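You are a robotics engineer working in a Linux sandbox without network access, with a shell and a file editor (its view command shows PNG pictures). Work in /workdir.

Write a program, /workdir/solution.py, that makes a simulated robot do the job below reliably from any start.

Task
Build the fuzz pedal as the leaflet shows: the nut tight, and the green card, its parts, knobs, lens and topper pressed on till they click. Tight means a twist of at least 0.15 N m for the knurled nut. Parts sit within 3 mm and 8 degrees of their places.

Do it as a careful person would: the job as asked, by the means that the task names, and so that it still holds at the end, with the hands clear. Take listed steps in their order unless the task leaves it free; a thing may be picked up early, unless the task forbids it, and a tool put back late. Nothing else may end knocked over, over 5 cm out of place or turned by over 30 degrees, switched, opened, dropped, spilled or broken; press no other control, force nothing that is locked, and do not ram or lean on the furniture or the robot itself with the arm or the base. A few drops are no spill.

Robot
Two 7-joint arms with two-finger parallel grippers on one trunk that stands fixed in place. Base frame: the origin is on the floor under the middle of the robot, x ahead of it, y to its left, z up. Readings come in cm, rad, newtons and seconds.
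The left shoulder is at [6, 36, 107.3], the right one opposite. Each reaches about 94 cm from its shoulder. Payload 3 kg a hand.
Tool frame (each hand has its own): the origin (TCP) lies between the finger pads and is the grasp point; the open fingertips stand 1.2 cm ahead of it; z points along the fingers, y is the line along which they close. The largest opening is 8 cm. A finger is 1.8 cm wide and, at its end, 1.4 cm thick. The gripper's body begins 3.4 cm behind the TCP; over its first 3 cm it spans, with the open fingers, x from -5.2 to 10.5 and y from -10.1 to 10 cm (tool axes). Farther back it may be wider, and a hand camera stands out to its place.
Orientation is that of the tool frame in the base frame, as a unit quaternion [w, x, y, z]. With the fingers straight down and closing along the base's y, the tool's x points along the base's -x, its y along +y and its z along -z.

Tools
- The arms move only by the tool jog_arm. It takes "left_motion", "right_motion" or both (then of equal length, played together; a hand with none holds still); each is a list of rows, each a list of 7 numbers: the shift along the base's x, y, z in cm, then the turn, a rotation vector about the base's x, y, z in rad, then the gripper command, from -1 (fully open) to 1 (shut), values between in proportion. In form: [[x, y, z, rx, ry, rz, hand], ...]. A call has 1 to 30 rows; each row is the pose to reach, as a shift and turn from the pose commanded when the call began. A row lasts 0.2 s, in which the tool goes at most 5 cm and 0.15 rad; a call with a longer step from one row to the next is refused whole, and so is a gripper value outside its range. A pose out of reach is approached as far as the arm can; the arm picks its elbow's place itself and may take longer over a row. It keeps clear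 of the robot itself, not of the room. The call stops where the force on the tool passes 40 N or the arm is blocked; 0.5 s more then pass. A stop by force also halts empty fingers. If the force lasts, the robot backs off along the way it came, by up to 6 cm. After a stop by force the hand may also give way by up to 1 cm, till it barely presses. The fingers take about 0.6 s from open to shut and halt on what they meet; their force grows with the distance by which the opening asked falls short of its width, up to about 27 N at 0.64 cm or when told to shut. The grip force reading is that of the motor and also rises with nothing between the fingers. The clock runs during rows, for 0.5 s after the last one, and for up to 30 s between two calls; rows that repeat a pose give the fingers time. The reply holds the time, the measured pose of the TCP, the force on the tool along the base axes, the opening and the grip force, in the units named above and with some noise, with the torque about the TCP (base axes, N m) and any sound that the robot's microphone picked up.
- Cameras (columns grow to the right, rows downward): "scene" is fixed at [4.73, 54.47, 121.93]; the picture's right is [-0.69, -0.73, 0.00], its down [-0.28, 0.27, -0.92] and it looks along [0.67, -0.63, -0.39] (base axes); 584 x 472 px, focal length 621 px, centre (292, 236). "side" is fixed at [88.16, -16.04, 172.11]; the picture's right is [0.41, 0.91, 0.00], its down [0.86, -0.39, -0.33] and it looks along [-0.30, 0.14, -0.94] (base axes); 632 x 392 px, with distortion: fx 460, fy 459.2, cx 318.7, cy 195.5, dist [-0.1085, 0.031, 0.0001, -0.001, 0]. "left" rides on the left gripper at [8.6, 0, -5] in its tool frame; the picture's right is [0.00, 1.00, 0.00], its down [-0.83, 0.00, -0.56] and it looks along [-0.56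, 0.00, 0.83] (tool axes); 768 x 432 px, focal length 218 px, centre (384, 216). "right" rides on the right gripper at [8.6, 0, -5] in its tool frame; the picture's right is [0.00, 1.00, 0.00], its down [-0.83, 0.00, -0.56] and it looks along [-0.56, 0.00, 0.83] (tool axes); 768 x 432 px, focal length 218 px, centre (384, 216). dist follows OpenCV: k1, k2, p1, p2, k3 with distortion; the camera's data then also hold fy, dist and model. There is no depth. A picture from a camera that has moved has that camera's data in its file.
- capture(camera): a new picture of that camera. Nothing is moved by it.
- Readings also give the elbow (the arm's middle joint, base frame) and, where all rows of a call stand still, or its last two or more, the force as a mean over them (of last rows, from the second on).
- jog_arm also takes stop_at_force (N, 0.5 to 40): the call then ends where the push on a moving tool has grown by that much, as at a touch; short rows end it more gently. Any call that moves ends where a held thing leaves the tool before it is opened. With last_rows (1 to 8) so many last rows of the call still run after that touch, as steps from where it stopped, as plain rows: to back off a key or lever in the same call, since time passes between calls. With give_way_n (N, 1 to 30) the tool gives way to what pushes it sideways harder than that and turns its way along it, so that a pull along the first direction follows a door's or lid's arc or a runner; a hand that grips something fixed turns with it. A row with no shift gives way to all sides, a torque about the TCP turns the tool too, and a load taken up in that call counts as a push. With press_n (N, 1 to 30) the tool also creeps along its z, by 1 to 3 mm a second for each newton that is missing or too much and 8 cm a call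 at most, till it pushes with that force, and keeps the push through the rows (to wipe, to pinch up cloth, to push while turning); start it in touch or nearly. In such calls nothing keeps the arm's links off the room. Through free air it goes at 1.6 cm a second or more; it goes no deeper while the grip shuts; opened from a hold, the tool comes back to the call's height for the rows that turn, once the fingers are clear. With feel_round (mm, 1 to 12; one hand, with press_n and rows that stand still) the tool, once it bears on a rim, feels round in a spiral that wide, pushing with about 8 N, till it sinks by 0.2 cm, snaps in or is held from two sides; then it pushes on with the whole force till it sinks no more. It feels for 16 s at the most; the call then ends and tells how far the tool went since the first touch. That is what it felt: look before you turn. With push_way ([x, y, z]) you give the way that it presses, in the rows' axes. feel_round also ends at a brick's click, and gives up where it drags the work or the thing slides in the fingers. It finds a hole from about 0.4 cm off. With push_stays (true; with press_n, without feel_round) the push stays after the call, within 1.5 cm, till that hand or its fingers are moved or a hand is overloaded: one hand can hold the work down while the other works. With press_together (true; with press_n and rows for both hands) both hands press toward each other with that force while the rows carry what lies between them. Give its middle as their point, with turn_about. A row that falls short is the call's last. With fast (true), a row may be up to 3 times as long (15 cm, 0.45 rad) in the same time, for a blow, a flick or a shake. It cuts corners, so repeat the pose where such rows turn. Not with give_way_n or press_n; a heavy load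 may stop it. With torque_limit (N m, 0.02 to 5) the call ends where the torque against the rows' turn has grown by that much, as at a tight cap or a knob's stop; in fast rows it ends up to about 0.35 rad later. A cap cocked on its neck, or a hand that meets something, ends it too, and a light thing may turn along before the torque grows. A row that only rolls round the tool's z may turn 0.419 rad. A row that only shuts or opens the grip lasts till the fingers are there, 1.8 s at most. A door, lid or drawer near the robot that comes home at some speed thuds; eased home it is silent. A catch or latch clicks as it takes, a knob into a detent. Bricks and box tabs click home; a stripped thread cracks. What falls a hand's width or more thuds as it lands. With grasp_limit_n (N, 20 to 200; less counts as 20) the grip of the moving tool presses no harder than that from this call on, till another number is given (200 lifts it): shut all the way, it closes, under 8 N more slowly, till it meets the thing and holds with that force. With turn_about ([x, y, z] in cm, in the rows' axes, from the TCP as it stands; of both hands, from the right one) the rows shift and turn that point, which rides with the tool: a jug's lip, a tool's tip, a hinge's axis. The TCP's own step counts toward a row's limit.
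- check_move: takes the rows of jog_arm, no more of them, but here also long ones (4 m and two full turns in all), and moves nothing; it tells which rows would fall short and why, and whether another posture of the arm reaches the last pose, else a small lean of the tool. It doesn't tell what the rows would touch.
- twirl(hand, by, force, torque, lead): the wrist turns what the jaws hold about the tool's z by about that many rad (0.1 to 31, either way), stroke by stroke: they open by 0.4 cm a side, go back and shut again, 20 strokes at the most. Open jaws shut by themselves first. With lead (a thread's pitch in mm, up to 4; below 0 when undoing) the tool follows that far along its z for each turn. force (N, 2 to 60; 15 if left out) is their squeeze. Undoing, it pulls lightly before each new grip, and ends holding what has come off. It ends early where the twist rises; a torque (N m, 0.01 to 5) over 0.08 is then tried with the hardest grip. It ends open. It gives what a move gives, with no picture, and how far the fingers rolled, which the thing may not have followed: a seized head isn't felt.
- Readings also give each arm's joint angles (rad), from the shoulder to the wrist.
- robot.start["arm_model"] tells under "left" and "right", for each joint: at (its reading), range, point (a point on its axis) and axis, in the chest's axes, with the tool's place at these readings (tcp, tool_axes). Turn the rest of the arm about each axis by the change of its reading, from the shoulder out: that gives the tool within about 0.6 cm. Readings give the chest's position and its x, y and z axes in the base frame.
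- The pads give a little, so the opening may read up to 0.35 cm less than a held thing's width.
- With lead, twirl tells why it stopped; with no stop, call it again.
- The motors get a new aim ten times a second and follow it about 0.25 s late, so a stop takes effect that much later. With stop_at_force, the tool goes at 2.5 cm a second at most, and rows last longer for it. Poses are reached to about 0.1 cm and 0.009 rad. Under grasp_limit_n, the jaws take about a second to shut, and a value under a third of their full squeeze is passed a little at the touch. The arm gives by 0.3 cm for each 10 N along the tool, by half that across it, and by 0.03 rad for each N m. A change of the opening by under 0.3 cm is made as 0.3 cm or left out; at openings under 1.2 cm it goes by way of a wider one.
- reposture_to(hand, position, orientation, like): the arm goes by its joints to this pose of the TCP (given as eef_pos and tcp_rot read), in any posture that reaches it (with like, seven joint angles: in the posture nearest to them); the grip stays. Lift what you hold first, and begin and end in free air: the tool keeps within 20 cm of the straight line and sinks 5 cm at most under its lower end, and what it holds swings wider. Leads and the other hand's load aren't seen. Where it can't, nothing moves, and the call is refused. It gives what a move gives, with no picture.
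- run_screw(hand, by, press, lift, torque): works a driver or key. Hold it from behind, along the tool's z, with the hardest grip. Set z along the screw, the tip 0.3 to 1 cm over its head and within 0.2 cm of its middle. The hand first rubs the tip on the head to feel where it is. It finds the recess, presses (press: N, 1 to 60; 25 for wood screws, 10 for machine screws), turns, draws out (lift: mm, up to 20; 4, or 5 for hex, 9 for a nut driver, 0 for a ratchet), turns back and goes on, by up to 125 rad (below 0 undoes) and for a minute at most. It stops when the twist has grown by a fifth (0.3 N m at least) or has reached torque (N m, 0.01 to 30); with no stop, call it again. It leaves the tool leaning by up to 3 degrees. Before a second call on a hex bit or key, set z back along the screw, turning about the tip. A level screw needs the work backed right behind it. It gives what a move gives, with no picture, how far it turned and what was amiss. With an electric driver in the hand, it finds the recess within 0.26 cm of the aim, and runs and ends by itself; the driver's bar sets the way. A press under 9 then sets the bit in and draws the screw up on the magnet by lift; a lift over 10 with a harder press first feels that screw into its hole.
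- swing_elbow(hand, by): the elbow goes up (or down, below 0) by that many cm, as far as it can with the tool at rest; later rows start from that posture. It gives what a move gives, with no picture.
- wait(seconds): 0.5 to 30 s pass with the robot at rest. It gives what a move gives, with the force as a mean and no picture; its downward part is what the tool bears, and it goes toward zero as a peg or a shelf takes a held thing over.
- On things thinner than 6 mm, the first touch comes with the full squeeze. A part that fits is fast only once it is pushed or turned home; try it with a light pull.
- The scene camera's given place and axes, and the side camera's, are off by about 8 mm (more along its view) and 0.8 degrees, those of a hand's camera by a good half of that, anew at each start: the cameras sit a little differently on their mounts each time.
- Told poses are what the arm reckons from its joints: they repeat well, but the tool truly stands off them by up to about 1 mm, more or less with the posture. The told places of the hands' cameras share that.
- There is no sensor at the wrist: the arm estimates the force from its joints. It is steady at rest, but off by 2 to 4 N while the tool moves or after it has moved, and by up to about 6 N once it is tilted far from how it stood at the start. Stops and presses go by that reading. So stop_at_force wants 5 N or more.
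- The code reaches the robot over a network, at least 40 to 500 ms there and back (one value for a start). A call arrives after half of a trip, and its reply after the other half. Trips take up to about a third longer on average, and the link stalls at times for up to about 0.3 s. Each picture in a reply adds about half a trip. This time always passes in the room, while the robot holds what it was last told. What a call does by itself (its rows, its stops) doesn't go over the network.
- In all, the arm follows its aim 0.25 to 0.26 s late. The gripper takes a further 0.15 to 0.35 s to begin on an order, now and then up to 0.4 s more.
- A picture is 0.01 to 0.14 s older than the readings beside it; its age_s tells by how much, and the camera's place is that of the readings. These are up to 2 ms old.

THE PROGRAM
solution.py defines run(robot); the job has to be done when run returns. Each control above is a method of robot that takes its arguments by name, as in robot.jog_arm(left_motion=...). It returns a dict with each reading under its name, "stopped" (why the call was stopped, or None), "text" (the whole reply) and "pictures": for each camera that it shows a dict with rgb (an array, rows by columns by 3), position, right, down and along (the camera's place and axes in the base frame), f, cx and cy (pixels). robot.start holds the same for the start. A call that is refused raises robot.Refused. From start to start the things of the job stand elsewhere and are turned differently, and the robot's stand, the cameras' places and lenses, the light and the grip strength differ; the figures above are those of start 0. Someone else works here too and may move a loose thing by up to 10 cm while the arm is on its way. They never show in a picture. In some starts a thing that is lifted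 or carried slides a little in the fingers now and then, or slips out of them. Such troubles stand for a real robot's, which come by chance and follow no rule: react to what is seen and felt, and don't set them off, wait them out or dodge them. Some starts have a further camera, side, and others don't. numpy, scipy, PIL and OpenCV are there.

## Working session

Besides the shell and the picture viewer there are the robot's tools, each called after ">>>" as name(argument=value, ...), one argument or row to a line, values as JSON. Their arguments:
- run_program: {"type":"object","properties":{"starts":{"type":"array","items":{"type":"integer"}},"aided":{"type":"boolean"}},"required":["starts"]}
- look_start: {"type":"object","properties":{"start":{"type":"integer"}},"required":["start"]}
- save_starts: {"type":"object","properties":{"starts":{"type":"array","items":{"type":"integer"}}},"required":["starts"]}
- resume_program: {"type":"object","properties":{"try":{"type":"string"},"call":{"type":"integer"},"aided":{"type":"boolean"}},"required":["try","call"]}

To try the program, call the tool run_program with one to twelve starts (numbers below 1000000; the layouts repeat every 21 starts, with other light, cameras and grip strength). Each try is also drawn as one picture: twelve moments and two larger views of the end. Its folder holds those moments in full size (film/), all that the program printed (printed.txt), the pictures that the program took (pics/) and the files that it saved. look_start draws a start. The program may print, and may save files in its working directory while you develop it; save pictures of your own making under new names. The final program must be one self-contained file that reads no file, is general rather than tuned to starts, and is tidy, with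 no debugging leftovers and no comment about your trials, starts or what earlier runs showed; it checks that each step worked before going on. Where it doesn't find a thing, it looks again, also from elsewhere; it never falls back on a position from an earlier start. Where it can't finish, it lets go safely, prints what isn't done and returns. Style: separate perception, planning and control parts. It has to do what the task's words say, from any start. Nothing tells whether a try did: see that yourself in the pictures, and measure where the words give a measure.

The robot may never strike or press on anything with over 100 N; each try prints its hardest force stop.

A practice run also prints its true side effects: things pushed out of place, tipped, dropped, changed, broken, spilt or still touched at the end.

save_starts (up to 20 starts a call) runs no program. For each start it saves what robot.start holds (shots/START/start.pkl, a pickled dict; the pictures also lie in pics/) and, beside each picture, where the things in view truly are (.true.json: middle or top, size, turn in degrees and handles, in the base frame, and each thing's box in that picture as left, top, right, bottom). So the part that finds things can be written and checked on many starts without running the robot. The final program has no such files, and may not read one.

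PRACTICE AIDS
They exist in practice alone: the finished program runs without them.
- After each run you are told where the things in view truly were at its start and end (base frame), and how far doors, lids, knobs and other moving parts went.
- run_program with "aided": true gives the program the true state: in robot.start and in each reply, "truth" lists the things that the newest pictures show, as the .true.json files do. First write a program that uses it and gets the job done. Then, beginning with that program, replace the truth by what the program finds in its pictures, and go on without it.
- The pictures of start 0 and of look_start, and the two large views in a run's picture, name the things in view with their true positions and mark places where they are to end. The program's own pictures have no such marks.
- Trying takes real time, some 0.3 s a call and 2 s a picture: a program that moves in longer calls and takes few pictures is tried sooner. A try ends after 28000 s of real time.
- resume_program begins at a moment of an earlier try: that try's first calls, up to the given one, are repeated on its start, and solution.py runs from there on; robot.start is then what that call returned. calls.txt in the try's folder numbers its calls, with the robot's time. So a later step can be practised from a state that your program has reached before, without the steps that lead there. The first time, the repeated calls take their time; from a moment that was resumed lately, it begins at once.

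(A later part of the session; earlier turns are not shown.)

```bash
cd /workdir && grep -n "LEAFLET\|DESK_\|^SURE\|CLEAR\|LIKELY\|FAINT" src/*.py | head -50 && cat src/50_bench.py && cat dev/ed.py && cat tmp/t138d.py
```

```text
src/30_kit.py:7:LEAFLET_X, LEAFLET_Y = (13.2, 15.4), (-37.0, 11.4)  # where its foot may stand, from the mat's middle
src/30_kit.py:8:DESK_X, DESK_Y = 23.0, 44.0  # how far the desk beside the leaflet is clear of tall things
src/45_match.py:1:CLEAR, SURE, LIKELY, FAINT = 0.5, 0.3, 0.18, 0.05  # how well a model matches the pictures
src/45_match.py:11:        self.least = LIKELY  # the score that it needs to count as seen
src/50_bench.py:143:        if FAINT < found[0].score < CLEAR and np.linalg.norm((found[0].pose.pos - near)[:2]) > 0.7 * radius:
src/50_bench.py:151:        if found[0].score < CLEAR:
src/50_bench.py:184:                    seen.score = min(seen.score, LIKELY) - lead
src/50_bench.py:189:        if thing.setbacks % 2 == 0 and thing.score < CLEAR and not (thing.handled or thing.kind.large):
src/50_bench.py:196:        plane = self.mat(np.stack(np.broadcast_arrays(np.arange(-13.0, DESK_X, step)[:, None],
src/50_bench.py:206:        patch &= self.mat.local(points)[..., 0] < LEAFLET_X[1]
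src/50_bench.py:223:        free = (weight > 0.1) & ((x < LEAFLET_X[1]) | far & bare & ((y < LEAFLET_Y[0]) | (y > LEAFLET_Y[1])))
src/50_bench.py:240:            thing.score -= 0.12 * (self.at_pedal(thing.pose.pos) or self.mat.local(thing.pose.pos)[0] > LEAFLET_X[1])
src/60_room.py:73:        self.leaflet = LEAFLET_X[0]
src/60_room.py:76:            self.leaflet = np.clip(x.max() + 0.2, *LEAFLET_X) if y.mean() < LEAFLET_Y[1] else LEAFLET_X[0]
src/60_room.py:81:        foot = np.select([(y > LEAFLET_Y[0]) & (y < LEAFLET_Y[1]), y > DESK_Y], [self.leaflet, LEAFLET_X[1]], DESK_X)
src/60_room.py:92:            if self.mat.local(both)[:, 0].max() > LEAFLET_X[0] - 0.5:
src/80_job.py:128:            if seen.score > SURE and before.score > LIKELY and seen.agrees_with(before) or count > 1 and seen.score < 0:
src/80_job.py:174:            if other.score > FAINT:  # the fingers will tell whether it is there
src/80_job.py:175:                other.least = FAINT
src/80_job.py:246:        thing.handled, thing.sank, thing.clicked, thing.least = True, False, False, LIKELY
def top_view(views, image_of, points):
    """The weighted mean, over the views that see them, of some picture's values at points; and the weight."""
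    total, weight = np.zeros((2, *points.shape[:-1]), np.float32)
    for view in views:
        uv = view.project(points)
        trust = pick_pixels(view.clear, uv) * (15 / np.linalg.norm(points - view.eye.pos, axis=-1)) ** 3
        total += trust * pick_pixels(image_of(view), uv)
        weight += trust
    return total / (weight + 1e-3), weight


def ring_cue(views, points, kind):
    """How well the edges at each point, at the height of a standing tube's top, form that top's rings."""
    samples = kind.shape.samples
    samples = samples[(samples[:, 2] > kind.half - 0.01) & (samples[:, 12] == 0)][::2]
    total, weight = np.zeros((2, *points.shape[:-1]), np.float32)
    for view in views:
        trust = view.sees(points) * (15 / np.linalg.norm(points - view.eye.pos, axis=-1)) ** 3
        near = trust > 0.2
        for sample in samples:
            uv, n = view.edge_normals(points[near] + sample[:3] * [1, 1, 0], sample[3:6])
            total[near] += trust[near] * (pick_pixels(view.soft_edges, uv) * doubled(n)).sum(1)
        weight += trust * near * len(samples)
    return total / (weight + 0.1)


def peaks(values, floor, apart):
    """Rows and columns of the local maxima above a floor, the highest first."""
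    size = 2 * apart + 1
    found = np.argwhere((values >= cv2.dilate(values, np.ones((size, size), np.uint8))) & (values > floor))
    kept = []
    for cell in found[np.argsort(-values[tuple(found.T)])]:
        if all(np.abs(cell - other).max() > apart for other in kept):
            kept.append(cell)
    return kept


def find_mat(views):
    """The blue mat's pose and how well it matched, from views taken high above the bench."""
    step, best = 0.5, (-np.inf, None)
    ticks = np.arange(-60, 60, step)
    plane = np.stack(np.broadcast_arrays(ticks[:, None], ticks[None, :], 0.0), -1)
    for yaw in range(-20, 21, 4):
        points = Pose([60, 0, MAT_Z], spin(yaw))(plane)
        blue, weight = top_view(views, lambda view: view.tint("blue"), points)
        votes = (blue - 0.35) * (weight > 0.005)
        inner, outer = (cv2.boxFilter(votes, -1, tuple(int(n) | 1 for n in size[::-1] / step), normalize=False,
                                      borderType=cv2.BORDER_CONSTANT) for size in (MAT_SIZE, MAT_SIZE + 4))
        score = (inner - 2 * (outer - inner)) * step ** 2 / MAT_SIZE.prod()
        if score.max() > best[0]:
            best = score.max(), Pose(points[np.unravel_index(score.argmax(), score.shape)], spin(yaw))
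    return fit(MAT, best[1], views, (1, 1, 0, 0, 0, 3), (8, 6, 4, 3))[0], best[0]


class Bench:
    """What is known to stand where."""

    def __init__(self, mat):
        self.mat = self.pedal = mat
        self.loose, self.fitted = [], []
        self.phantoms = []  # sightings that came to nothing

    def solids(self, but=None):
        """Shape and pose of everything known."""
        return ([(MAT, self.mat), (NEST, self.pedal)] + [(t.kind.shape, self.pedal @ t.pose) for t in self.fitted]
                + [(t.kind.shape, t.pose) for t in self.loose if t is not but])

    def large_solids(self, kind):
        """What a part of this kind may stand on or hide behind."""
        return ([(MAT, self.mat), (NEST, self.pedal)] + [(t.kind.shape, self.pedal @ t.pose) for t in self.fitted]
                + [(t.kind.shape, t.pose) for t in self.loose if t.kind.large and t.kind is not kind])

    def relief(self, solids, centre, reach, cell=0.05):
        relief = Relief(centre, reach, cell)
        for shape, pose in solids:
            relief.add(shape, pose)
        return relief

    def missing(self, kind):
        return kind.count - sum(thing.kind is kind for thing in self.loose + self.fitted)

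    def nearest(self, kind):
        """Of the loose parts of a kind, the one nearest to the pedal; one that was seen clearly goes first."""
        return min((thing for thing in self.loose if thing.kind is kind), default=None,
                   key=lambda thing: np.linalg.norm(thing.pose.pos - self.pedal.pos) - 40 * min(thing.score, SURE))

    def at_pedal(self, point):
        return np.all(np.abs(self.pedal.local(point)[:2]) < NEST_SIZE / 2 + 0.4)

    def locate_pedal(self, views, play=0.3):
        """Measures the pedal anew by whatever of it is built; with several views, also seeks it further off."""
        shape = Shape().joined(NEST, Pose())
        for thing in self.fitted:
            shape.joined(thing.kind.shape, thing.pose, edges=thing.kind.large)
        blockers = [(t.kind.shape, t.pose) for t in self.loose if np.linalg.norm(t.pose.pos - self.pedal.pos) < 15]

        def measured(start):
            return fit(shape, start, views, (play, play, 0.03, 0.1, 0.1, 5 * play), (5, 4, 3, 2, 2), blockers=blockers)

        pose, met = measured(self.pedal)
        if len(views) > 1:
            shifts = grid(2.5, 0.1)
            scores = sum(edge_scores(shape, pose, shifts, view, view.soft_edges) * view.scale(pose.pos)
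                         for view in views)
            other, other_met = measured(pose.shifted(shifts[scores.argmax()]))
            if other_met > max(met + 0.05, 0.5):
                pose, met = other, other_met
        if met > 0.3:
            self.pedal = Pose([*pose.pos[:2], MAT_Z], spin(pose.yaw))
            self.mat = Pose(self.pedal.pos, self.mat.rot)

    def nearest_views(self, point, views):
        views = [view for view in views if view.sees(np.array([[*point[:2], MAT_Z + 0.5]]))[0]]
        return sorted(views, key=lambda view: np.linalg.norm(view.eye.pos - point))[:4]

    def match(self, kind, near, views, radius=0.7, turns=None):
        """Looks for a part round a point."""
        views = self.nearest_views(near, views)
        if not views:
            return Thing(kind, Pose(near), -1.0)
        solids = self.large_solids(kind)
        offset, flat, leaning = self.mat.local(near)[:2], turns or resting_turns(kind), []
        if turns is None and np.all(np.abs(offset) < MAT_SIZE / 2 + kind.radius + radius / 2):
            for axis in np.flatnonzero(np.abs(offset) > MAT_SIZE / 2 - 0.3 - radius):
                leaning += leaning_turns(kind, flat, self.mat.rot[:, axis] * np.sign(offset[axis]))
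        scene = near, radius, views, self.relief(solids, near, kind.radius + radius + 1), solids
        found = [match_part(kind, flat, *scene)]
        if leaning:
            found.append(match_part(kind, leaning, *scene, leans=True, on_step=True))
        return max(found, key=lambda thing: thing.score)

    def match_tipped(self, seen, views):
        """Looks for a part, of which there is a poor sighting, leaning on something that has no model."""
        kind, near, solids = seen.kind, seen.pose.pos, self.large_solids(seen.kind)
        turns, ground = tipped_turns(levelled(kind, seen.pose.rot)), self.relief(solids, near, kind.radius + 2)
        tipped = match_part(kind, turns, near, 0.8, views, ground, solids, leans=True)
        return Thing(kind, tipped.pose, tipped.score - 0.12)

    def match_about(self, kind, near, views):
        """Looks for a small part round a rough place, and further on if a weak match lies at the rim of the search."""
        radius = 0.8 if kind.radius < 2 else 1.4
        found = [self.match(kind, near, views, radius)]
        if FAINT < found[0].score < CLEAR and np.linalg.norm((found[0].pose.pos - near)[:2]) > 0.7 * radius:
            found.append(self.match(kind, found[0].pose.pos, views, radius))
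        return max(found, key=lambda thing: thing.score)

    def match_large(self, kind, near, yaw, views, radius):
        """Looks for the card or the cover round a point: level, and where that fits badly, at any attitude."""
        turns = [spin(yaw + half + more) for half in (0, 180) for more in range(-12, 13, 3)]
        found = [self.match(kind, near, views, radius, turns)]
        if found[0].score < CLEAR:
            found += match_tumbled(kind, near, self.nearest_views(near, views), self.large_solids(kind))
        return max(found, key=lambda thing: thing.score)

    def recognise(self, thing, views, seat):
        """The part as the views show it near its last known pose, or on its seat; what does not show is kept."""
        kind, solids = thing.kind, self.large_solids(thing.kind)
        starts = [(thing.pose, (0.15, 0.15, 0.02, 0, 0, 5))]
        if np.linalg.norm(self.pedal.local(thing.pose.pos)[:2] - seat.place) < 0.8:
            rot = levelled(kind, thing.pose.rot)
            starts = [(Pose(self.pedal(seat.pose(height).pos), rot), (0.1, 0.1, 0.1, 2, 2, 5))
                      for height in (seat.rest, seat.entry, seat.home or seat.rest)]
        if kind.large and thing.pose.tilt > 2:
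            starts.append((thing.pose, (0.3, 0.3, 0.3, 3, 3, 3)))
        poses = [fit(kind.shape, pose, views, play, blockers=solids)[0] for pose, play in starts]
        found = [Thing(kind, pose, score_pose(kind, pose, views, solids) + 0.03 + 0.15 * thing.sank) for pose in poses]
        if kind.large:
            found.append(self.match_large(kind, thing.pose.pos, thing.pose.yaw, views, 0.8))
        else:
            found += [self.match(kind, thing.pose.pos, views, radius) for radius in {0.8, max(0.8, kind.radius - 0.7)}]
        best = max(found, key=lambda seen: seen.score)
        if best.score < SURE and not kind.large:
            best = max(best, self.match_tipped(best, views), key=lambda seen: seen.score)
        pose = Pose(best.pose.pos, kind.twin(best.pose.rot, thing.pose.rot))
        return Thing(kind, READERS[kind.name](pose, views) if kind.name in READERS else pose, best.score)

    def discount(self, seen, views):
        """Marks a sighting down if another kind of part of the same colour, not yet fitted, explains it better."""
        for kind in KINDS.values():
            alike = kind is not seen.kind and kind.tint == seen.kind.tint and not (kind.large or seen.kind.large)
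            if alike and sum(thing.kind is kind for thing in self.fitted) < kind.count:
                lead = self.match(kind, seen.pose.pos, views, 0.8).score - seen.score
                if lead > 0:
                    seen.score = min(seen.score, LIKELY) - lead

    def distrust(self, thing):
        """Notes a setback with a part. An unclear sighting that has never been in the hand may be of something else."""
        thing.setbacks += 1
        if thing.setbacks % 2 == 0 and thing.score < CLEAR and not (thing.handled or thing.kind.large):
            self.loose.remove(thing)
            self.phantoms.append(thing)

    def search_area(self):
        """Points over the part of the bench where the kit may lie, each a little above what it would lie on."""
        step = 0.2
        plane = self.mat(np.stack(np.broadcast_arrays(np.arange(-13.0, DESK_X, step)[:, None],
                                                      np.arange(-44, 48, step)[None, :], 0.0), -1))
        plane[..., 2] = self.relief(self.large_solids(None), self.mat.pos, np.array([30, 55]), step).at(plane)
        return plane

    def find_large(self, kind, views):
        """The card or the cover, found as the largest patch of its colour."""
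        points = self.search_area()
        points[..., 2] = MAT_Z + max(1.0, kind.size[2])
        patch = top_view(views, lambda view: view.tint(kind.tint), points)[0] > 0.6
        patch &= self.mat.local(points)[..., 0] < LEAFLET_X[1]
        patch = cv2.morphologyEx(patch.astype(np.uint8), cv2.MORPH_CLOSE, np.ones((5, 5), np.uint8))
        _, labels, stats, _ = cv2.connectedComponentsWithStats(patch)
        found = [Thing(kind, self.mat, -1.0)]
        for index in np.argsort(-stats[1:, cv2.CC_STAT_AREA])[:2] + 1:
            if stats[index, cv2.CC_STAT_AREA] > 300:
                middle, sides, angle = cv2.minAreaRect(points[labels == index][:, :2].astype(np.float32))
                yaw = angle + 90 * (sides[1] > sides[0])
                found.append(self.match_large(kind, np.array([*middle, MAT_Z]), yaw, views, 1.4))
        return max(found, key=lambda thing: thing.score)

    def sightings(self, kinds, views, far):
        """Every likely part of these kinds in the views, the likeliest first; far adds the desk beside the leaflet."""
        points = self.search_area() + 0.7 * Z
        speckle, weight = top_view(views, lambda view: view.speckle, points)
        x, y, z = np.moveaxis(self.mat.local(points), -1, 0)
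        bare = blur(z, 3) < z.min() + 0.05
        free = (weight > 0.1) & ((x < LEAFLET_X[1]) | far & bare & ((y < LEAFLET_Y[0]) | (y > LEAFLET_Y[1])))
        for pose, size in [(t.pose, t.kind.size) for t in self.loose]:
            free &= (np.abs(pose.local(points)) > size / 2 + 0.2)[..., :2 if pose.tilt < 45 else 3].any(-1)
        found = []
        for kind in kinds:
            tint = top_view(views, lambda view: view.tint("navy" if "navy" in kind.probes else kind.tint), points)[0]
            spread = 1.5 * min(kind.size[:2].prod() ** 0.5, 2.6)
            cues = [0.3 * (blur(tint, spread) - blur(tint, 2.2 * spread)), blur(speckle * ramp(tint, 0.1, 0.5), spread)]
            if kind.round and kind.either_way_up:
                cues.append(0.3 * ring_cue(views, points + (kind.size[2] - 0.7) * Z, kind))
            places = []
            for cue in cues:
                for cell in peaks(cue * free, 0.02, 4)[:2 * kind.count + 6]:
                    if all(np.linalg.norm(points[tuple(cell)] - other) > 0.45 for other in places):
                        places.append(points[tuple(cell)])
            found += [self.match_about(kind, place, views) for place in places]
        for thing in found:  # the edges of the pedal, and of the things behind the mat, can look like anything
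            thing.score -= 0.12 * (self.at_pedal(thing.pose.pos) or self.mat.local(thing.pose.pos)[0] > LEAFLET_X[1])
        return sorted(found, key=lambda thing: -thing.score)

    def take_stock(self, views, kinds, least=0.15, rejected=(), far=False):
        """Adds the parts of these kinds that the views show and that are not yet accounted for."""
        kinds = [kind for kind in kinds if self.missing(kind) > 0]
        for kind in kinds:
            if kind.large:
                thing = self.find_large(kind, views)
                if thing.score > least:
                    self.loose.append(thing)
        small = [kind for kind in kinds if not kind.large]
        for thing in self.sightings(small, views, far) if small else ():
            taken = [t.pose.pos for t in [*self.loose, *self.phantoms, *rejected]]
            taken += [self.pedal(t.pose.pos) for t in self.fitted]
            if thing.score > least and self.missing(thing.kind) > 0 and all(
                    np.linalg.norm(thing.pose.pos - other) > 0.85 for other in taken):
                self.loose.append(thing)
def sub(f,a,b):
    f=f if '/' in f else __import__('glob').glob(f'/workdir/src/{f}*')[0]
    s=open(f).read(); assert s.count(a)==1,(f,a[:80],s.count(a)); open(f,'w').write(s.replace(a,b))
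def between(f,a,b,new):
    f=f if '/' in f else __import__('glob').glob(f'/workdir/src/{f}*')[0]
    s=open(f).read(); i=s.index(a); j=s.index(b,i) if b else len(s); open(f,'w').write(s[:i]+new+s[j:])
exec(open('/workdir/dev/src.py').read())
V=run_views('041_start138'); B=bench_at('041_start138',240); k=KINDS['red capacitor']
vs=[V[250],V[254]]; u=B.match_tipped(B.match(k,B.pedal([12.28,-13.75,0]),vs,.8),vs)
B.loose=[t for t in B.loose if t.kind is not k]+[u]; seat=SEATS[6]
ax=u.pose.rot[:,2]; P0=u.pose
for extra in (-25,-12,-6,0,6,12,25):
  for sgn in (1,):
    u.pose=Pose(P0.pos,spin(extra,ax*np.sign(ax[1]))@P0.rot); u.pose=u.pose.shifted(Z*(TABLE_Z-u.pose(k.skin)[:,2].min()))
    t0=time.time(); ms=list(islice(Planner(B,u,seat,'right').moves(),3))
    print(extra,u.pose.rot[2].round(2),len(ms),[(m.side,round(m.cost,1),round(m.grip.depth,2),m.pick[3:].round().tolist(),m.put[3:].round().tolist(),m.outcome.rot[2].round(1).tolist()) for m in ms[:2]],round(time.time()-t0,1))
```

```bash
cd /workdir && cat dev/t_all.py && cat dev/src.py | head -80 && grep -n "cap" runs/042_start159/trace.txt | head -60
```

```text
exec(open('/workdir/dev/t_plan.py').read().split("if __name__")[0])
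R={}
for f in sorted(glob.glob('/workdir/runs/0[23]*_start*/state_0.pkl')):
    r=f.split('/')[-2]; R[int(r.split('start')[1])%21]=r
for lay in sorted(R)[int(sys.argv[1])::2]:
    B=run_bench(R[lay],0); side='left'; out=f'{lay}:'
    for seat in SEATS:
        th=B.nearest(seat.kind)
        if not th: out+=' no-'+seat.kind.name; continue
        s='';p=th.pose;c=0
        for k in range(6):
            m=next(Planner(B,th,seat,side).moves(),None)
            if m is None: s+='NONE'; break
            s+='F' if m.seat else 'm'; side=m.side; th.pose=m.outcome; c=max(c,m.cost)
            if m.seat: break
        if 'N' in s or len(s)>3 or c>4.5: out+=f' {seat.kind.name[:6]}{B.mat.local(p.pos).round(1)}t{p.tilt:.0f} {s} c{c:.1f}'
        B.loose.remove(th); B.fitted.append(Thing(seat.kind,seat.pose(seat.home or seat.rest)))
    print(out,flush=True)
import glob,pickle,sys,time
for _f in sorted(glob.glob('/workdir/src/*.py')): exec(compile(open(_f).read(),_f,'exec'))
np.set_printoptions(suppress=True,precision=3,linewidth=170)
RUNS=sorted(glob.glob('/workdir/runs/01[78]*/log.pkl'))
def draw(view,items,centre,half=60,k=4,gamma=0.8):
    u,v=view.project(np.array(centre,float)); u,v=int(u)-half,int(v)-half
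    a=cv2.copyMakeBorder(view.raw,400,400,400,400,cv2.BORDER_CONSTANT); u=int(np.clip(u,-400,768+400-2*half)); v=int(np.clip(v,-400,432+400-2*half))
    a=a[v+400:v+400+2*half,u+400:u+400+2*half,::-1]
    a=cv2.resize((255*(a/255.)**gamma).astype(np.uint8),None,fx=k,fy=k,interpolation=cv2.INTER_CUBIC)
    for shape,pose,*col in items:
        p,_=visible_samples(shape,pose,view)
        for q in (view.project(p)-[u,v]+.5)*k-.5: cv2.circle(a,tuple((q*16).astype(int).tolist()),18,col[0] if col else (255,0,255),-1,cv2.LINE_AA,4)
    return a[::-1,::-1].copy()
def sheet(ims,cols,out='/workdir/tmp/a.png'):
    ims=list(ims)
    while len(ims)%cols: ims.append(ims[0]*0)
    cv2.imwrite(out,np.vstack([np.hstack(ims[i:i+cols]) for i in range(0,len(ims),cols)]))
def label(a,t,y=14): cv2.putText(a,t,(3,y),0,0.45,(0,0,0),3); cv2.putText(a,t,(3,y),0,0.45,(0,255,255),1); return a
def told(p):
    u,_,vt=np.linalg.svd(np.column_stack([p['right'],p['down'],p['along']])); return Pose(p['position'],u@vt)
def load(f):
    MT=pickle.load(open('/workdir/tmp/mounts.pkl','rb'))
    log,T,m=pickle.load(open(f,'rb')); C={}
    for s in ('left','right'): C[s]=Camera(); C[s].mount=Pose(*MT[f,s])
    V=[View(p,C[p['side']],told(p)@CAMERA_MOUNT.inverse(),p['width']) for p in log]
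    for v,p in zip(V,log): v.tag,v.side,v.at=p['tag'],p['side'],p['at']
    for s in C: balance_colours(C[s],[v for v in V if v.side==s and v.tag in('over','survey')])
    return V,T,m
def ortho(view,c,z,hx,hy,ppc=40,gamma=0.7,ticks=True):
    xs=c[0]+hx-(np.arange(int(2*hx*ppc))+.5)/ppc; ys=c[1]+hy-(np.arange(int(2*hy*ppc))+.5)/ppc
    P=np.stack(np.broadcast_arrays(xs[:,None],ys[None,:],np.float64(z)),-1)
    a=cv2.remap(view.raw,*view.project(P).astype(np.float32).transpose(2,0,1),cv2.INTER_CUBIC)[...,::-1]
    a=np.ascontiguousarray((255*(a/255.)**gamma).astype(np.uint8))
    if ticks:
        for i in range(-int(hx),int(hx)+1):
            for j in range(-int(hy),int(hy)+1):
                cv2.circle(a,(int((hy-j)*ppc),int((hx-i)*ppc)),2 if i==j==0 else 1,(255,0,255),-1)
    return a
def pic(path,camera=None,opening=8,hand=None,mount=None):
    import json
    p=json.load(open(path[:-4]+'.json')); p['rgb']=cv2.imread(path)[...,::-1].copy()
    return View(p,camera or Camera(),Pose(*hand) if hand else told(p)@(mount or CAMERA_MOUNT).inverse(),opening)
def run_views(run):
    """call number -> View, of a traced run"""
    run='/workdir/runs/'+run
    vs=pickle.load(open(run+'/views.pkl','rb')); d=pickle.load(open(run+'/state_0.pkl','rb')); C={}; M={}
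    for s,(m,g,*_) in d['hands'].items(): C[s]=Camera(); C[s].mount=Pose(*m); C[s].gain=g
    if len(vs[0])==3:
        st=pickle.load(open('/workdir/shots/%s/start.pkl'%run.split('start')[1],'rb'))
        for s in C:
            w,x,y,z=st[s+'_tcp_rot']; M[s]=Pose((Pose(st[s+'_eef_pos'],Rotation.from_quat([x,y,z,w]).as_matrix()).inverse()@told(st['pictures'][s])).pos,CAMERA_MOUNT.rot)
    fs=sorted([f for f in glob.glob(run+'/pics/*.png') if f.endswith(('left.png','right.png')) and not f.split('/')[-1].startswith('000')],key=lambda f:int(f.split('/')[-1].split('_')[0]))
    class L(dict):
        def __missing__(s,n):
            i=[v[0] for v in vs].index(n); v=vs[i]; s[n]=pic(fs[i],C[v[1]],v[2],v[3] if len(v)>3 else None,M.get(v[1])); s[n].n=n; s[n].side=v[1]; s[n].truth=v[4] if len(v)>4 else None; return s[n]
    V=L(); V.list=[v[0] for v in vs]; V.files=fs; V.run=run; return V
def run_bench(run,k):
    d=pickle.load(open(f'/workdir/runs/{run}/state_{k}.pkl','rb')); b=Bench(Pose(*d['mat'])); b.pedal=Pose(*d['pedal']); b.n=d['n']
    b.loose,b.fitted=([Thing(KINDS[n],Pose(*p),s) for n,p,s in d[k]] for k in('loose','fitted')); return b
def bench_at(run,n):
    bs=[run_bench(run,int(f.split('_')[-1][:-4])) for f in glob.glob(f'/workdir/runs/{run}/state_[0-9]*.pkl')]
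    return max((b for b in bs if b.n<=n),key=lambda b:b.n)
3:[44] mat [69.14  7.97 76.  ] -0.04 pedal [69.14  7.97 76.  ] -0.11 missing [] low ['red capacitor (6.88,11.40,0.89) yaw14 t90 s0.21']
50:[206] ===== 6 red capacitor cpu85 l [0.5, 0.8, -0.1, 1.7, 0.1, 0.7, 0.4]
51:[214]  NOT red capacitor (6.85,11.50,0.89) yaw14 t90 s-0.30 v2  TRUE d[5.5, -25.2, -1.0] y108 t90
52:[225]  NOT red capacitor (-11.18,-0.97,0.11) yaw36 t30 s-0.32 v2  TRUE d[1.4, -16.3, 0.3] y89 t90
54:[256]  see red capacitor (12.38,-13.53,-0.11) yaw-164 t92 s0.40 v3  TRUE d[-0.0, -0.1, 0.0] y108 t90
57:[264] Trying again: the fingers met something beside the red capacitor.
60:[272]  see red capacitor (12.41,-13.52,-0.11) yaw-163 t92 s0.57 v1  TRUE d[-0.0, -0.1, 0.0] y108 t90
63:[280] Trying again: the fingers met something beside the red capacitor.
66:[288]  see red capacitor (12.41,-13.55,-0.11) yaw-163 t92 s0.55 v1  TRUE d[-0.1, -0.1, 0.0] y108 t90
69:[295] Trying again: the fingers met something beside the red capacitor.
72:[304]  see red capacitor (12.42,-13.55,-0.11) yaw-163 t92 s0.54 v1  TRUE d[-0.1, -0.1, 0.0] y108 t90
75:[313] Trying again: the fingers met something beside the red capacitor.
78:[323]  see red capacitor (12.43,-13.55,-0.11) yaw-163 t92 s0.52 v1  TRUE d[-0.1, -0.1, 0.0] y108 t90
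81:[330] Trying again: the fingers met something beside the red capacitor.
84:[339]  see red capacitor (12.39,-13.53,-0.11) yaw-163 t92 s0.53 v1  TRUE d[-0.0, -0.1, 0.0] y108 t90
87:[356]  see red capacitor (-0.22,-16.63,0.39) yaw-162 t90 s0.50 v1  TRUE d[-0.0, -0.0, 0.0] y-162 t90
90:[373]  see red capacitor (-0.01,-16.23,0.59) yaw-161 t0 s0.57 v1  TRUE d[-0.0, -0.1, 0.0] y18 t180
95:[395]  see red capacitor (0.30,-1.70,3.01) yaw-178 t1 s0.65 v2  TRUE d[0.1, -0.1, 0.1] y1 t170
98:[410]  see red capacitor (0.39,-1.66,3.14) yaw-178 t179 s0.57 v2  TRUE d[0.0, -0.1, -0.0] y1 t170
101:[427]  see red capacitor (4.47,-14.95,0.39) yaw-145 t90 s0.47 v1  TRUE d[-0.0, -0.1, 0.0] y-144 t90
104:[443]  see red capacitor (0.02,-11.99,0.39) yaw-146 t90 s0.62 v1  TRUE d[0.0, -0.1, 0.0] y-145 t90
107:[460]  see red capacitor (1.31,-16.31,0.60) yaw-146 t0 s0.51 v1  TRUE d[0.0, -0.0, 0.0] y-146 t0
112:[482]  see red capacitor (0.30,-1.68,3.09) yaw-179 t0 s0.73 v2  TRUE d[0.1, -0.1, 0.0] y-180 t0
114:[486] ===== 7 yellow capacitor cpu148 r [0.5, 1.0, 0.1, 1.1, -0.1, 1.0, 0.1]
115:[498]  see yellow capacitor (-9.79,-17.44,0.43) yaw89 t90 s0.52 v3  TRUE d[0.0, -0.0, -0.0] y89 t90
118:[519]  see yellow capacitor (-4.63,-8.90,0.39) yaw57 t90 s0.53 v1  TRUE d[-0.1, -0.1, 0.0] y59 t90
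123:[543]  see yellow capacitor (-0.10,-17.68,0.58) yaw27 t0 s0.66 v2  TRUE d[0.0, -0.1, 0.0] y-153 t180
129:[565]  see yellow capacitor (-2.10,-1.66,3.02) yaw1 t0 s0.73 v2  TRUE d[0.0, -0.1, -0.0] y-180 t180
132:[579]  see yellow capacitor (-2.10,-1.63,3.05) yaw1 t180 s0.76 v2  TRUE d[0.1, -0.2, -0.0] y-180 t180
135:[594]  see yellow capacitor (-4.54,-9.03,0.60) yaw-29 t180 s0.52 v1  TRUE d[0.0, -0.1, 0.0] y151 t180
138:[612]  see yellow capacitor (-4.46,-9.26,0.40) yaw-150 t90 s0.53 v1  TRUE d[0.0, -0.0, 0.0] y-149 t90
141:[628]  see yellow capacitor (-4.46,-9.01,0.39) yaw-89 t90 s0.69 v1  TRUE d[0.0, -0.1, 0.0] y-89 t90
144:[645]  see yellow capacitor (-4.41,-9.13,0.60) yaw-148 t0 s0.59 v1  TRUE d[0.1, -0.1, -0.0] y-149 t0
149:[667]  see yellow capacitor (-2.10,-1.75,3.17) yaw-179 t1 s0.79 v2  TRUE d[0.0, -0.1, -0.1] y-180 t0
```

```bash
cd /workdir && cat src/65_moves.py
```

```text
PAD_HALF, PAD_FROM, PAD_TO, PAD_AIM = 0.87, -0.55, 1.15, 0.45
LEVEL_PITCHES = (0, -10, 10, -20, 20, -27, -32)
OFFSETS = (0, -0.1, 0.1, -0.2, 0.2, -0.35, 0.35, -0.5, 0.5, -0.75, 0.75)
STEEP_PITCHES = (-32, -25, -15, 35, 45, 51)
ALL_PITCHES = LEVEL_PITCHES + STEEP_PITCHES[3:]
NUT_STROKE = 110  # a longer one would bring the fingers against the lamp


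def closing_yaws(thing, square):
    """Yaws at which the hand may close on a part, each with the angle by which the pads miss its faces."""
    kind, rot = thing.kind, thing.pose.rot
    if kind.round and abs(rot[2, 2]) > 0.99:
        return [(wrap(kind.keyed * thing.pose.yaw + yaw), 0.0) for yaw in range(0, 360, 15)]
    normals = [rot[:, 2], unit(np.cross(rot[:, 2], Z))] if kind.round else list(rot.T)
    normals = [normal for normal in normals if abs(normal[2]) < 0.6]
    yaws = [heading(normal) + side for normal in normals for side in (-90, 90)]
    yaws += [] if square else [thing.pose.yaw + yaw for yaw in range(-180, 180, 15)]
    return [(wrap(yaw), min(90 - abs(angle_between(tool_axes(yaw)[:, 1], normal) - 90) for normal in normals))
            for yaw in yaws]


class Grip:
    """A way to take a part; contacts holds, for each pad, the points of the part that it may meet."""

    def __init__(self, thing, aim, width, opening, contacts, price):
        self.thing, self.aim, self.contacts, self.price = thing, aim, contacts, price
        self.width, self.opening = width, opening
        self.release = max(width + 0.45, 1.3)
        tool = tool_pose(aim)
        self.held = tool.inverse() @ thing.pose
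        self.depth = min(np.min([PAD_HALF - np.abs(x), PAD_TO - z, z - PAD_FROM], axis=0).max()
                         for x, _, z in (tool.local(points).T for points in contacts))
        off_middle = np.linalg.norm(self.held.pos - PAD_AIM * Z)
        self.cost = price + 4 * max(0, 0.6 - self.depth) + 0.6 * off_middle if self.depth > 0.12 else np.inf

    def higher(self, by):
        if by <= 0:
            return self
        return Grip(self.thing, raised(self.aim, by), self.width, self.opening, self.contacts, self.price)

    def putting(self, middle, yaw, pitch):
        """The aim that brings the part's middle to a point."""
        return np.array([*(middle - tool_axes(yaw, pitch) @ self.held.pos), yaw, pitch])


class Move:
    """Taking a part and putting it on a seat, or else on the mat; outcome is where it should then be."""

    def __init__(self, cost, side, grip, pick, put, outcome, seat=None):
        self.cost, self.side, self.grip, self.pick, self.put = cost, side, grip, pick, put
        self.outcome, self.seat = outcome, seat

    def resembles(self, other):
        return self.side == other.side and np.all(np.abs(self.pick - other.pick) < [0.6, 0.6, 0.25, 10, 6])


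class Planner:
    """Finds the moves that bring a loose part on toward its seat."""

    EASY = 3.0

    def __init__(self, bench, thing, seat, side):
        self.room, self.pedal, self.thing, self.seat = Room(bench, thing), bench.pedal, thing, seat
        self.changes = {other: 0.0 if other == side else 0.4 for other in SHOULDERS}

    def moves(self):
        """The best first: on to the seat or a step toward upright, unless shifting the part first does better."""
        direct = self.onward(self.thing)[:20]
        best = direct[0].cost if direct else np.inf
        yield from (move for move in direct if move.cost < self.EASY)
        later = [(move.cost, move) for move in direct if move.cost >= self.EASY]
        for move in self.shifts():
            after = min((step.cost for step in self.onward(Thing(self.thing.kind, move.outcome))), default=np.inf)
            if after < min(best - 1, self.EASY):
                yield move
            else:
                later.append((after + 1, move))
        yield from (move for _, move in sorted(later, key=lambda pair: pair[0]))

    def onward(self, thing):
        kind, rot = thing.kind, thing.pose.rot
        if degrees_apart(rot, levelled(kind, rot)) > (4 if kind.large else 7):
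            return []
        return self.fits(thing) if kind.uprightness(rot) > 0.9 else self.quarter_turns(thing)

    def grips(self, thing, pitches, offsets, square=True):
        """The grips for which there is room, with the pads shifted along the hand's heading by each of the offsets."""
        skin = thing.pose(thing.kind.skin)
        for yaw, missed in closing_yaws(thing, square):
            across, ahead = skin @ tool_axes(yaw)[:, 1], -tool_axes(yaw)[:, 0]
            width, give = np.ptp(across), 0.3 if thing.kind.name == "cover" else 0.06
            contacts = skin[across > across.max() - give], skin[across < across.min() + give]
            for pitch, offset in product(pitches, offsets) if width < 7 else ():
                aim = np.array([*(thing.pose.pos + offset * ahead - PAD_AIM * tool_axes(yaw, pitch)[:, 2]), yaw, pitch])
                grip = self.best_grip(thing, aim, width, contacts, missed / 20)
                if grip and grip.cost < np.inf:
                    yield grip

    def best_grip(self, thing, aim, width, contacts, extra):
        """The best grip straight above an aim: deep ones cost least, but may need tight margins or a narrow opening."""
        options, lowest = [], thing.kind.radius + 1.0
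        for opening, narrow in ((min(width + 1.1, 8), 0), (max(width + 0.6, 1.3), 0.4)):
            for floor, price in zip(self.room.floors(aim, width, opening), Room.PRICES):
                if (lift := max(0, floor - aim[2])) < lowest - 0.04:
                    options.append(Grip(thing, raised(aim, lift), width, opening, contacts, price + narrow + extra))
                    lowest = lift
            if lowest == 0 or options and options[0].cost < 0.8:
                break
        return min(options, key=lambda grip: grip.cost, default=None)

    def handle_grips(self, thing):
        """The grips on a part's handle that keep the hand off the rest of the part."""
        kind, place = thing.kind.handle
        for grip in self.grips(Thing(kind, thing.pose @ place), ALL_PITCHES, OFFSETS):
            hand = tool_pose(grip.aim)(np.vstack([finger_sweep(grip.width + 0.3, grip.opening), BODY_SKIN]))
            above = thing.pose.local(grip.aim[:3] + 40 * Z)
            if not thing.kind.shape.hides(above, thing.pose.local(hand - 0.2 * Z), 0.1).any():
                yield Grip(thing, grip.aim, grip.width, grip.opening, grip.contacts, grip.price)

    def arms(self, aim):
        return [(side, wound, cost + change) for side, change in self.changes.items()
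                for wound, cost in windings(side, aim)]

    def fits(self, thing):
        """Moves that put an upright part on its seat. The hand leans only where that pays."""
        offsets, moves = (0, -0.3, 0.3) if thing.kind.round else OFFSETS, []
        for pitch in LEVEL_PITCHES:
            lean, best = 0.06 * abs(pitch), min((move.cost for move in moves), default=np.inf)
            for grip in self.grips(thing, [pitch], offsets) if lean < best + 0.5 else ():
                if grip.cost + lean < best + 0.5 and self.arms(grip.aim):
                    moves += self.seatings(grip, lean)
                    best = min((move.cost for move in moves), default=np.inf)
        return sorted(moves, key=lambda move: move.cost)

    def seatings(self, grip, cost):
        thing, (yaw, pitch) = grip.thing, grip.aim[3:]
        target = self.pedal @ self.seat.pose(self.seat.release)
        if thing.kind.round and not thing.kind.keyed:
            yaws = target.yaw + np.arange(0, 360, 15)
        else:
            yaws = yaw - thing.pose.yaw + target.yaw + np.array([0] if thing.kind.keyed else [0, 180])
        for put_yaw in yaws:
            put = grip.putting(target.pos, put_yaw, pitch)
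            lifts = np.maximum(self.room.floors(put, grip.width, grip.release) - put[2], 0)
            price, lift = min((grip.higher(lift).cost + price, lift) for lift, price in zip(lifts, Room.PRICES))
            final, outcome = grip.higher(lift), Pose(target.pos, spin(put_yaw - yaw) @ thing.pose.rot)
            for side, pick, effort in self.arms(final.aim) if price < np.inf else ():
                for end, more in windings(side, raised(put, lift)):
                    total = cost + price + effort + more + 0.002 * abs(end[3] - pick[3])
                    yield Move(total, side, final, pick, end, outcome, self.seat)

    def quarter_turns(self, thing):
        """Moves that tip a part by a quarter turn toward upright and leave it on the mat."""
        kind, rot, options = thing.kind, levelled(thing.kind, thing.pose.rot), []
        for grip in self.grips(thing, STEEP_PITCHES, np.arange(-10, 11) * 0.1):
            yaw, pitch = grip.aim[3:]
            after = spin(90 if pitch < 0 else -90, tool_axes(yaw)[:, 1]) @ rot
            if kind.uprightness(after) > kind.uprightness(rot) + 0.5:
                options += [(grip, other, after) for other in STEEP_PITCHES if other * pitch < 0]
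        return sorted(self.set_downs(thing, options, 3), key=lambda move: move.cost)

    def shifts(self):
        """Moves that leave the part level on a free piece of the mat. One that leans far may be tipped on or back."""
        thing, rot, options = self.thing, self.thing.pose.rot, []
        back = levelled(thing.kind, rot)
        on = levelled(thing.kind, rot @ back.T @ rot)
        grips = self.handle_grips(thing) if thing.kind.handle else self.grips(thing, ALL_PITCHES, OFFSETS, square=False)
        for grip in grips:
            yaw, pitch = grip.aim[3:]
            grip.cost += 0.02 * abs(pitch)
            for after in [back] + [on] * int(degrees_apart(back, on) > 45):
                lean = Rotation.from_matrix(after @ rot.T).as_rotvec(degrees=True)
                levelling = round(pitch + lean @ tool_axes(yaw)[:, 1])
                options.append((grip, float(np.clip(levelling, min(ALL_PITCHES), max(ALL_PITCHES))), after))
        return self.set_downs(thing, options, 10, may_topple=not thing.kind.large)

    def set_downs(self, thing, options, choices, may_topple=False):
        """Moves on to the mat. Each option holds a grip, the pitch at the release and the part's turn after it."""
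        kind, steady, toppling, tried = thing.kind, [], [], set()
        for grip, pitch, after in options:
            tool = tool_axes(grip.aim[3], pitch)
            rot = tool @ grip.held.rot
            height, resting = (-(kind.skin @ r[2]).min() for r in (rot, after))
            hand_low = -(np.vstack([FINGER_SKIN, BODY_SKIN]) @ tool[2]).min()
            drop = max(0, hand_low + Room.GAP - height + (tool @ grip.held.pos)[2])
            tipping = np.degrees(np.arctan2(np.ptp(kind.skin @ after.T @ spin(grip.aim[3])[:, 0]) / 2, resting))
            unsteady = degrees_apart(rot, after) / tipping
            ranked = steady if unsteady < (0.9 if kind.large else 0.6) else toppling
            if drop < 0.3 and (may_topple or ranked is steady):
                cost = grip.cost + 3 * drop + 2 * unsteady
                ranked += [(cost + effort, side, pick, grip, pitch, after, height + drop, resting)
                           for side, pick, effort in self.arms(grip.aim)]
        ranked = steady or toppling
        for cost, side, pick, grip, pitch, after, height, resting in sorted(ranked, key=lambda option: option[0]):
            if (key := (side, round(pick[3]), pick[4] < 0)) in tried or len(tried) > 5:
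                continue
            tried.add(key)
            spots = self.spots(side, grip, pick[3], pitch, height, after)
            for more, spot, put in islice(spots, max(2, choices // len(tried))):
                yield Move(cost + more, side, grip, pick, put, Pose(spot + resting * Z, spin(put[3] - pick[3]) @ after))

    def clearings(self, kind, after):
        """Spots where a part may be laid, the room to spare round each, and the turns that the part may be given."""
        room = self.room
        spots = room.mat([(x, y, 0) for x in np.arange(-7.5, 7, 1.5) for y in np.arange(-30, 31, 1.5)])
        if not kind.large:
            return spots, room.others.at(spots, room.elbow_room) - kind.radius, range(-180, 181, 30)
        turns = wrap(room.mat.yaw - heading(after[:, 0]), 180) + np.array([-180, 0, 180])
        if kind.name == "card":
            return room.mat([RAILS]), np.array([3.2]), turns
        return spots, room.others.at(spots[:, None] + kind.skin @ room.mat.rot.T, room.elbow_room).min(1), turns

    def spots(self, side, grip, yaw, pitch, height, after):
        """Spots where the hand can let go of a part, the roomiest and nearest first."""
        room, thing = self.room, grip.thing
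        spots, spare, turns = self.clearings(thing.kind, after)
        costs = (0.3 * np.maximum(3.2 - spare, 0) + 0.01 * np.linalg.norm(spots - thing.pose.pos, axis=1)
                 + 0.01 * np.linalg.norm(spots - self.pedal([-6, 0, 0]), axis=1))
        options = [(costs[i] + 0.002 * abs(by), spots[i], by) for i in np.flatnonzero(spare > 0.3) for by in turns]
        offered = [(thing.pose.pos, 0)] if pitch == grip.aim[4] == 0 else []
        for cost, spot, by in sorted(options, key=lambda option: option[0]):
            put = grip.putting(spot + (height + 0.01) * Z, yaw + by, pitch)
            if any(by == other and np.linalg.norm(spot - place) < 5 for place, other in offered):
                continue
            if (effort := strain(side, put)) < 0.8 and room.price(put, grip.width, min(grip.release + 0.4, 8)) == 0:
                offered.append((spot, by))
                yield cost + effort, spot, put


def in_the_way(bench, thing, seat, side):
    """The loose parts without which there would be room to take another one; the smallest first."""
    def distance(other):
        return np.linalg.norm(other.pose(other.kind.skin) - thing.pose.pos, axis=1).min()

    for other in sorted(bench.loose, key=lambda other: distance(other) + other.kind.radius):
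        if other is not thing and distance(other) < thing.kind.radius + 8:
            without = copy(bench)
            without.loose = [part for part in bench.loose if part is not other]
            if next(Planner(without, thing, seat, side).moves(), None):
                yield other


def ranked_arms(options, hand, change):
    """Arms and aims, the best first, from aims with their costs; change is the cost of taking the other arm."""
    ranked = [(cost + effort + (0.002 * abs(wound[3] - hand.aim[3]) if side == hand.side else change), side, wound)
              for cost, aim in options if cost < np.inf for side in SHOULDERS for wound, effort in windings(side, aim)]
    return [option[1:] for option in sorted(ranked, key=lambda option: option[0])]


def plan_looks(bench, thing, earlier, hand, height):
    """Arms and aims from which a hand camera sees a part well, and from a new side; the best first."""
    room, target, kind, options = Room(bench), thing.pose.pos, thing.kind, []
    telling = thing.pose.rot[:, 2] if kind.name in READERS and abs(thing.pose.tilt - 90) < 20 else Z
    for yaw, pitch, back in product(range(-180, 180, 30), (25, 5, -15), (2.0, 5.0, 8.0)):
        rot = tool_axes(yaw, pitch)
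        aim = np.array([*(target + back * tool_axes(yaw)[:, 0] + height * Z - rot @ CAMERA_MOUNT.pos), yaw, pitch])
        aim[2] = max(aim[2], room.floors(aim, 8)[0] + 1.0, room.safe + FINGERTIP)
        eye = tool_pose(aim)(CAMERA_MOUNT.pos)
        ray = target - eye
        if 5 < angle_between(ray, rot[:, 2]) < 46 and ray @ rot[:, 0] < 0:
            hidden = any(shape.hides(pose.local(eye), pose.local([target + 0.5 * Z]))[0]
                         for shape, pose in bench.large_solids(kind))
            cost = 0.2 * np.linalg.norm(ray) + 2.5 * (1 - abs(unit(ray) @ telling)) + 2 * hidden
            cost += sum(2.5 * np.exp(-(angle_between(ray, target - view.eye.pos) / 35) ** 2) for view in earlier)
            options.append((cost, aim))
    return room, ranked_arms(options, hand, 0.7)


def plan_presses(bench, thing, seat, hand):
    """Arms and aims at which the fingertips bear on a seated part, once it is home, and on nothing else."""
    room, options = Room(bench, thing), []
    spot, opening = thing.kind.press
    top = (bench.pedal @ seat.pose(seat.home))(spot)
    for yaw, shift in product(range(0, 360, 180 if opening else 30), grid(0 if opening else 0.6, 0.15)):
        aim = np.array([*(top + bench.pedal.rot @ shift + FINGERTIP * Z), bench.pedal.yaw + yaw, 0])
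        options.append((room.price(aim, opening) + 1.5 * np.linalg.norm(shift), aim))
    return ranked_arms(options, hand, 0.5)


def plan_twirls(bench, seat, hand):
    """Arms and aims from which the fingers can give a nut a stroke, and stay just above the washer."""
    middle, options = bench.pedal([*seat.place, seat.home + 0.15 + FINGERTIP]), []
    for side, yaw in product(SHOULDERS, (NUT_STROKE / 2, NUT_STROKE / 2 + 180)):
        for aim, cost in windings(side, np.array([*middle, bench.pedal.yaw + yaw, 0])):
            options.append((cost + strain(side, aim - [0, 0, 0, NUT_STROKE, 0]) + 0.5 * (side != hand.side), side, aim))
    return [option[1:] for option in sorted(options, key=lambda option: option[0]) if option[0] < np.inf]
```

```bash
cd /workdir && sed -n 52,90p runs/042_start159/trace.txt; cat dev/build.py; ls dev
```

```text
[225]  NOT red capacitor (-11.18,-0.97,0.11) yaw36 t30 s-0.32 v2  TRUE d[1.4, -16.3, 0.3] y89 t90
[225]  sweep left 0 20 17
[256]  see red capacitor (12.38,-13.53,-0.11) yaw-164 t92 s0.40 v3  TRUE d[-0.0, -0.1, 0.0] y108 t90
[262]  MAT r c3.2 d0.48 p0.5 w1.24 (11.85,-13.72,0.96)y18p-27 > (0.46,-16.36,1.58)y18p23  TRUE d[-0.0, -0.1, 0.0] y108 t90
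[264]     jog 8 (11.81,-13.62,2.23) F [-0.0, 3.0, 2.0] w2.33  touch   
[264] Trying again: the fingers met something beside the red capacitor.
[265]   straighten right [0.6, 1.0, -0.3, 1.4, 0.4, 0.3, -0.1]
[268]   -> [0.2, -0.2, 0.1, 2.4, 0.0, 1.0, 0.3]
[272]  see red capacitor (12.41,-13.52,-0.11) yaw-163 t92 s0.57 v1  TRUE d[-0.0, -0.1, 0.0] y108 t90
[278]  MAT r c5.2 d0.21 p0.8 w1.62 (12.00,-13.54,0.59)y2p-27 > (0.25,-11.99,1.56)y2p20  TRUE d[-0.0, -0.1, 0.0] y108 t90
[280]     jog 8 (12.01,-13.50,1.15) F [-0.0, 1.0, 2.0] w2.73  touch   
[280] Trying again: the fingers met something beside the red capacitor.
[281]   straighten right [0.6, 1.0, -0.2, 1.3, -0.0, 0.4, 0.5]
[284]   -> [0.2, -0.2, 0.1, 2.4, 0.0, 1.0, 0.3]
[288]  see red capacitor (12.41,-13.55,-0.11) yaw-163 t92 s0.55 v1  TRUE d[-0.1, -0.1, 0.0] y108 t90
[293]  MAT r c5.9 d0.23 p0.8 w1.62 (11.94,-13.58,0.60)y183p35 > (0.22,-13.49,1.49)y182p-12  TRUE d[-0.0, -0.1, 0.0] y108 t90
[295]     jog 8 (11.94,-13.55,1.05) F [0.0, 1.0, 2.0] w2.75  touch   
[295] Trying again: the fingers met something beside the red capacitor.
[296]   straighten right [0.3, 1.0, 0.1, 1.4, -0.9, 0.3, -2.1]
[300]   -> [0.2, -0.2, 0.1, 2.4, 0.0, 1.0, 0.3]
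[304]  see red capacitor (12.42,-13.55,-0.11) yaw-163 t92 s0.54 v1  TRUE d[-0.1, -0.1, 0.0] y108 t90
[311]  MAT l c6.9 d0.22 p0.8 w1.62 (11.97,-13.57,0.60)y-178p35 > (0.19,-11.89,1.49)y-148p-12  TRUE d[-0.1, -0.1, 0.0] y108 t90
[313]     jog 8 (12.00,-13.64,0.86) F [1.0, -2.0, -1.0] w2.7  touch   
[313] Trying again: the fingers met something beside the red capacitor.
[314]   straighten left [0.6, 1.2, -0.2, 1.0, -0.4, 0.5, -2.2]
[318]   -> [0.4, -0.2, 0.0, 2.4, 0.0, 1.0, 0.4]
[323]  see red capacitor (12.43,-13.55,-0.11) yaw-163 t92 s0.52 v1  TRUE d[-0.1, -0.1, 0.0] y108 t90
[328]  MAT r c7.6 d0.19 p2.8 w1.91 (11.97,-13.44,0.60)y167p35 > (3.15,-13.53,1.59)y167p-7  TRUE d[-0.1, -0.1, 0.0] y108 t90
[330]     jog 8 (11.92,-13.43,1.65) F [0.0, 2.0, 3.0] w3.02  touch   
[330] Trying again: the fingers met something beside the red capacitor.
[331]   straighten right [0.4, 1.0, 0.0, 1.3, -0.9, 0.5, -1.8]
[335]   -> [0.2, -0.2, 0.1, 2.4, 0.0, 1.0, 0.3]
[339]  see red capacitor (12.39,-13.53,-0.11) yaw-163 t92 s0.53 v1  TRUE d[-0.0, -0.1, 0.0] y108 t90
[345]  MAT r c3.4 d0.33 p0.1 w1.24 (11.88,-13.71,1.28)y19p-27 > (0.69,-16.27,1.74)y19p23  TRUE d[-0.0, -0.1, 0.0] y108 t90
[350]   let go (0.04,-16.52,-0.05)
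[356]  see red capacitor (-0.22,-16.63,0.39) yaw-162 t90 s0.50 v1  TRUE d[-0.0, -0.0, 0.0] y-162 t90
[362]  MAT r c2.4 d0.43 p0.0 w1.78 (-0.04,-17.18,1.58)y109p-25 > (-0.29,-15.55,1.56)y108p51  TRUE d[-0.0, -0.0, -0.0] y-162 t90
[367]   let go (0.07,-16.52,0.10)
[373]  see red capacitor (-0.01,-16.23,0.59) yaw-161 t0 s0.57 v1  TRUE d[-0.0, -0.1, 0.0] y18 t180
import glob,sys,re
parts=[open(f).read().strip('\n') for f in sorted(glob.glob('/workdir/src/*.py'))]
s='\n\n\n'.join(parts)+'\n'
if len(sys.argv)>1: s+='\n'+''.join(open('/workdir/dev/%s.py'%n).read() for n in sys.argv[1:])
open('/workdir/solution.py','w').write(s); compile(s,'solution.py','exec'); print(s.count('\n'),'lines')
__pycache__
ba.py
build.py
cases.py
collect.py
collect_last.py
core0.py
dims.py
drop.py
drop_cfg.py
ed.py
ends.py
fing.py
fing2.py
knobset.py
lib0.py
mock.py
mont.py
mounts.py
probe.py
probe_posture.py
probe_stuck.py
probe_twirl.py
replay_survey.py
src.py
sum.py
t_all.py
t_cases.py
t_large.py
t_large2.py
t_match.py
t_mount.py
t_mount2.py
t_nest.py
t_plan.py
t_random.py
t_rank.py
t_rival.py
t_stock.py
t_tipped.py
trace.py
```

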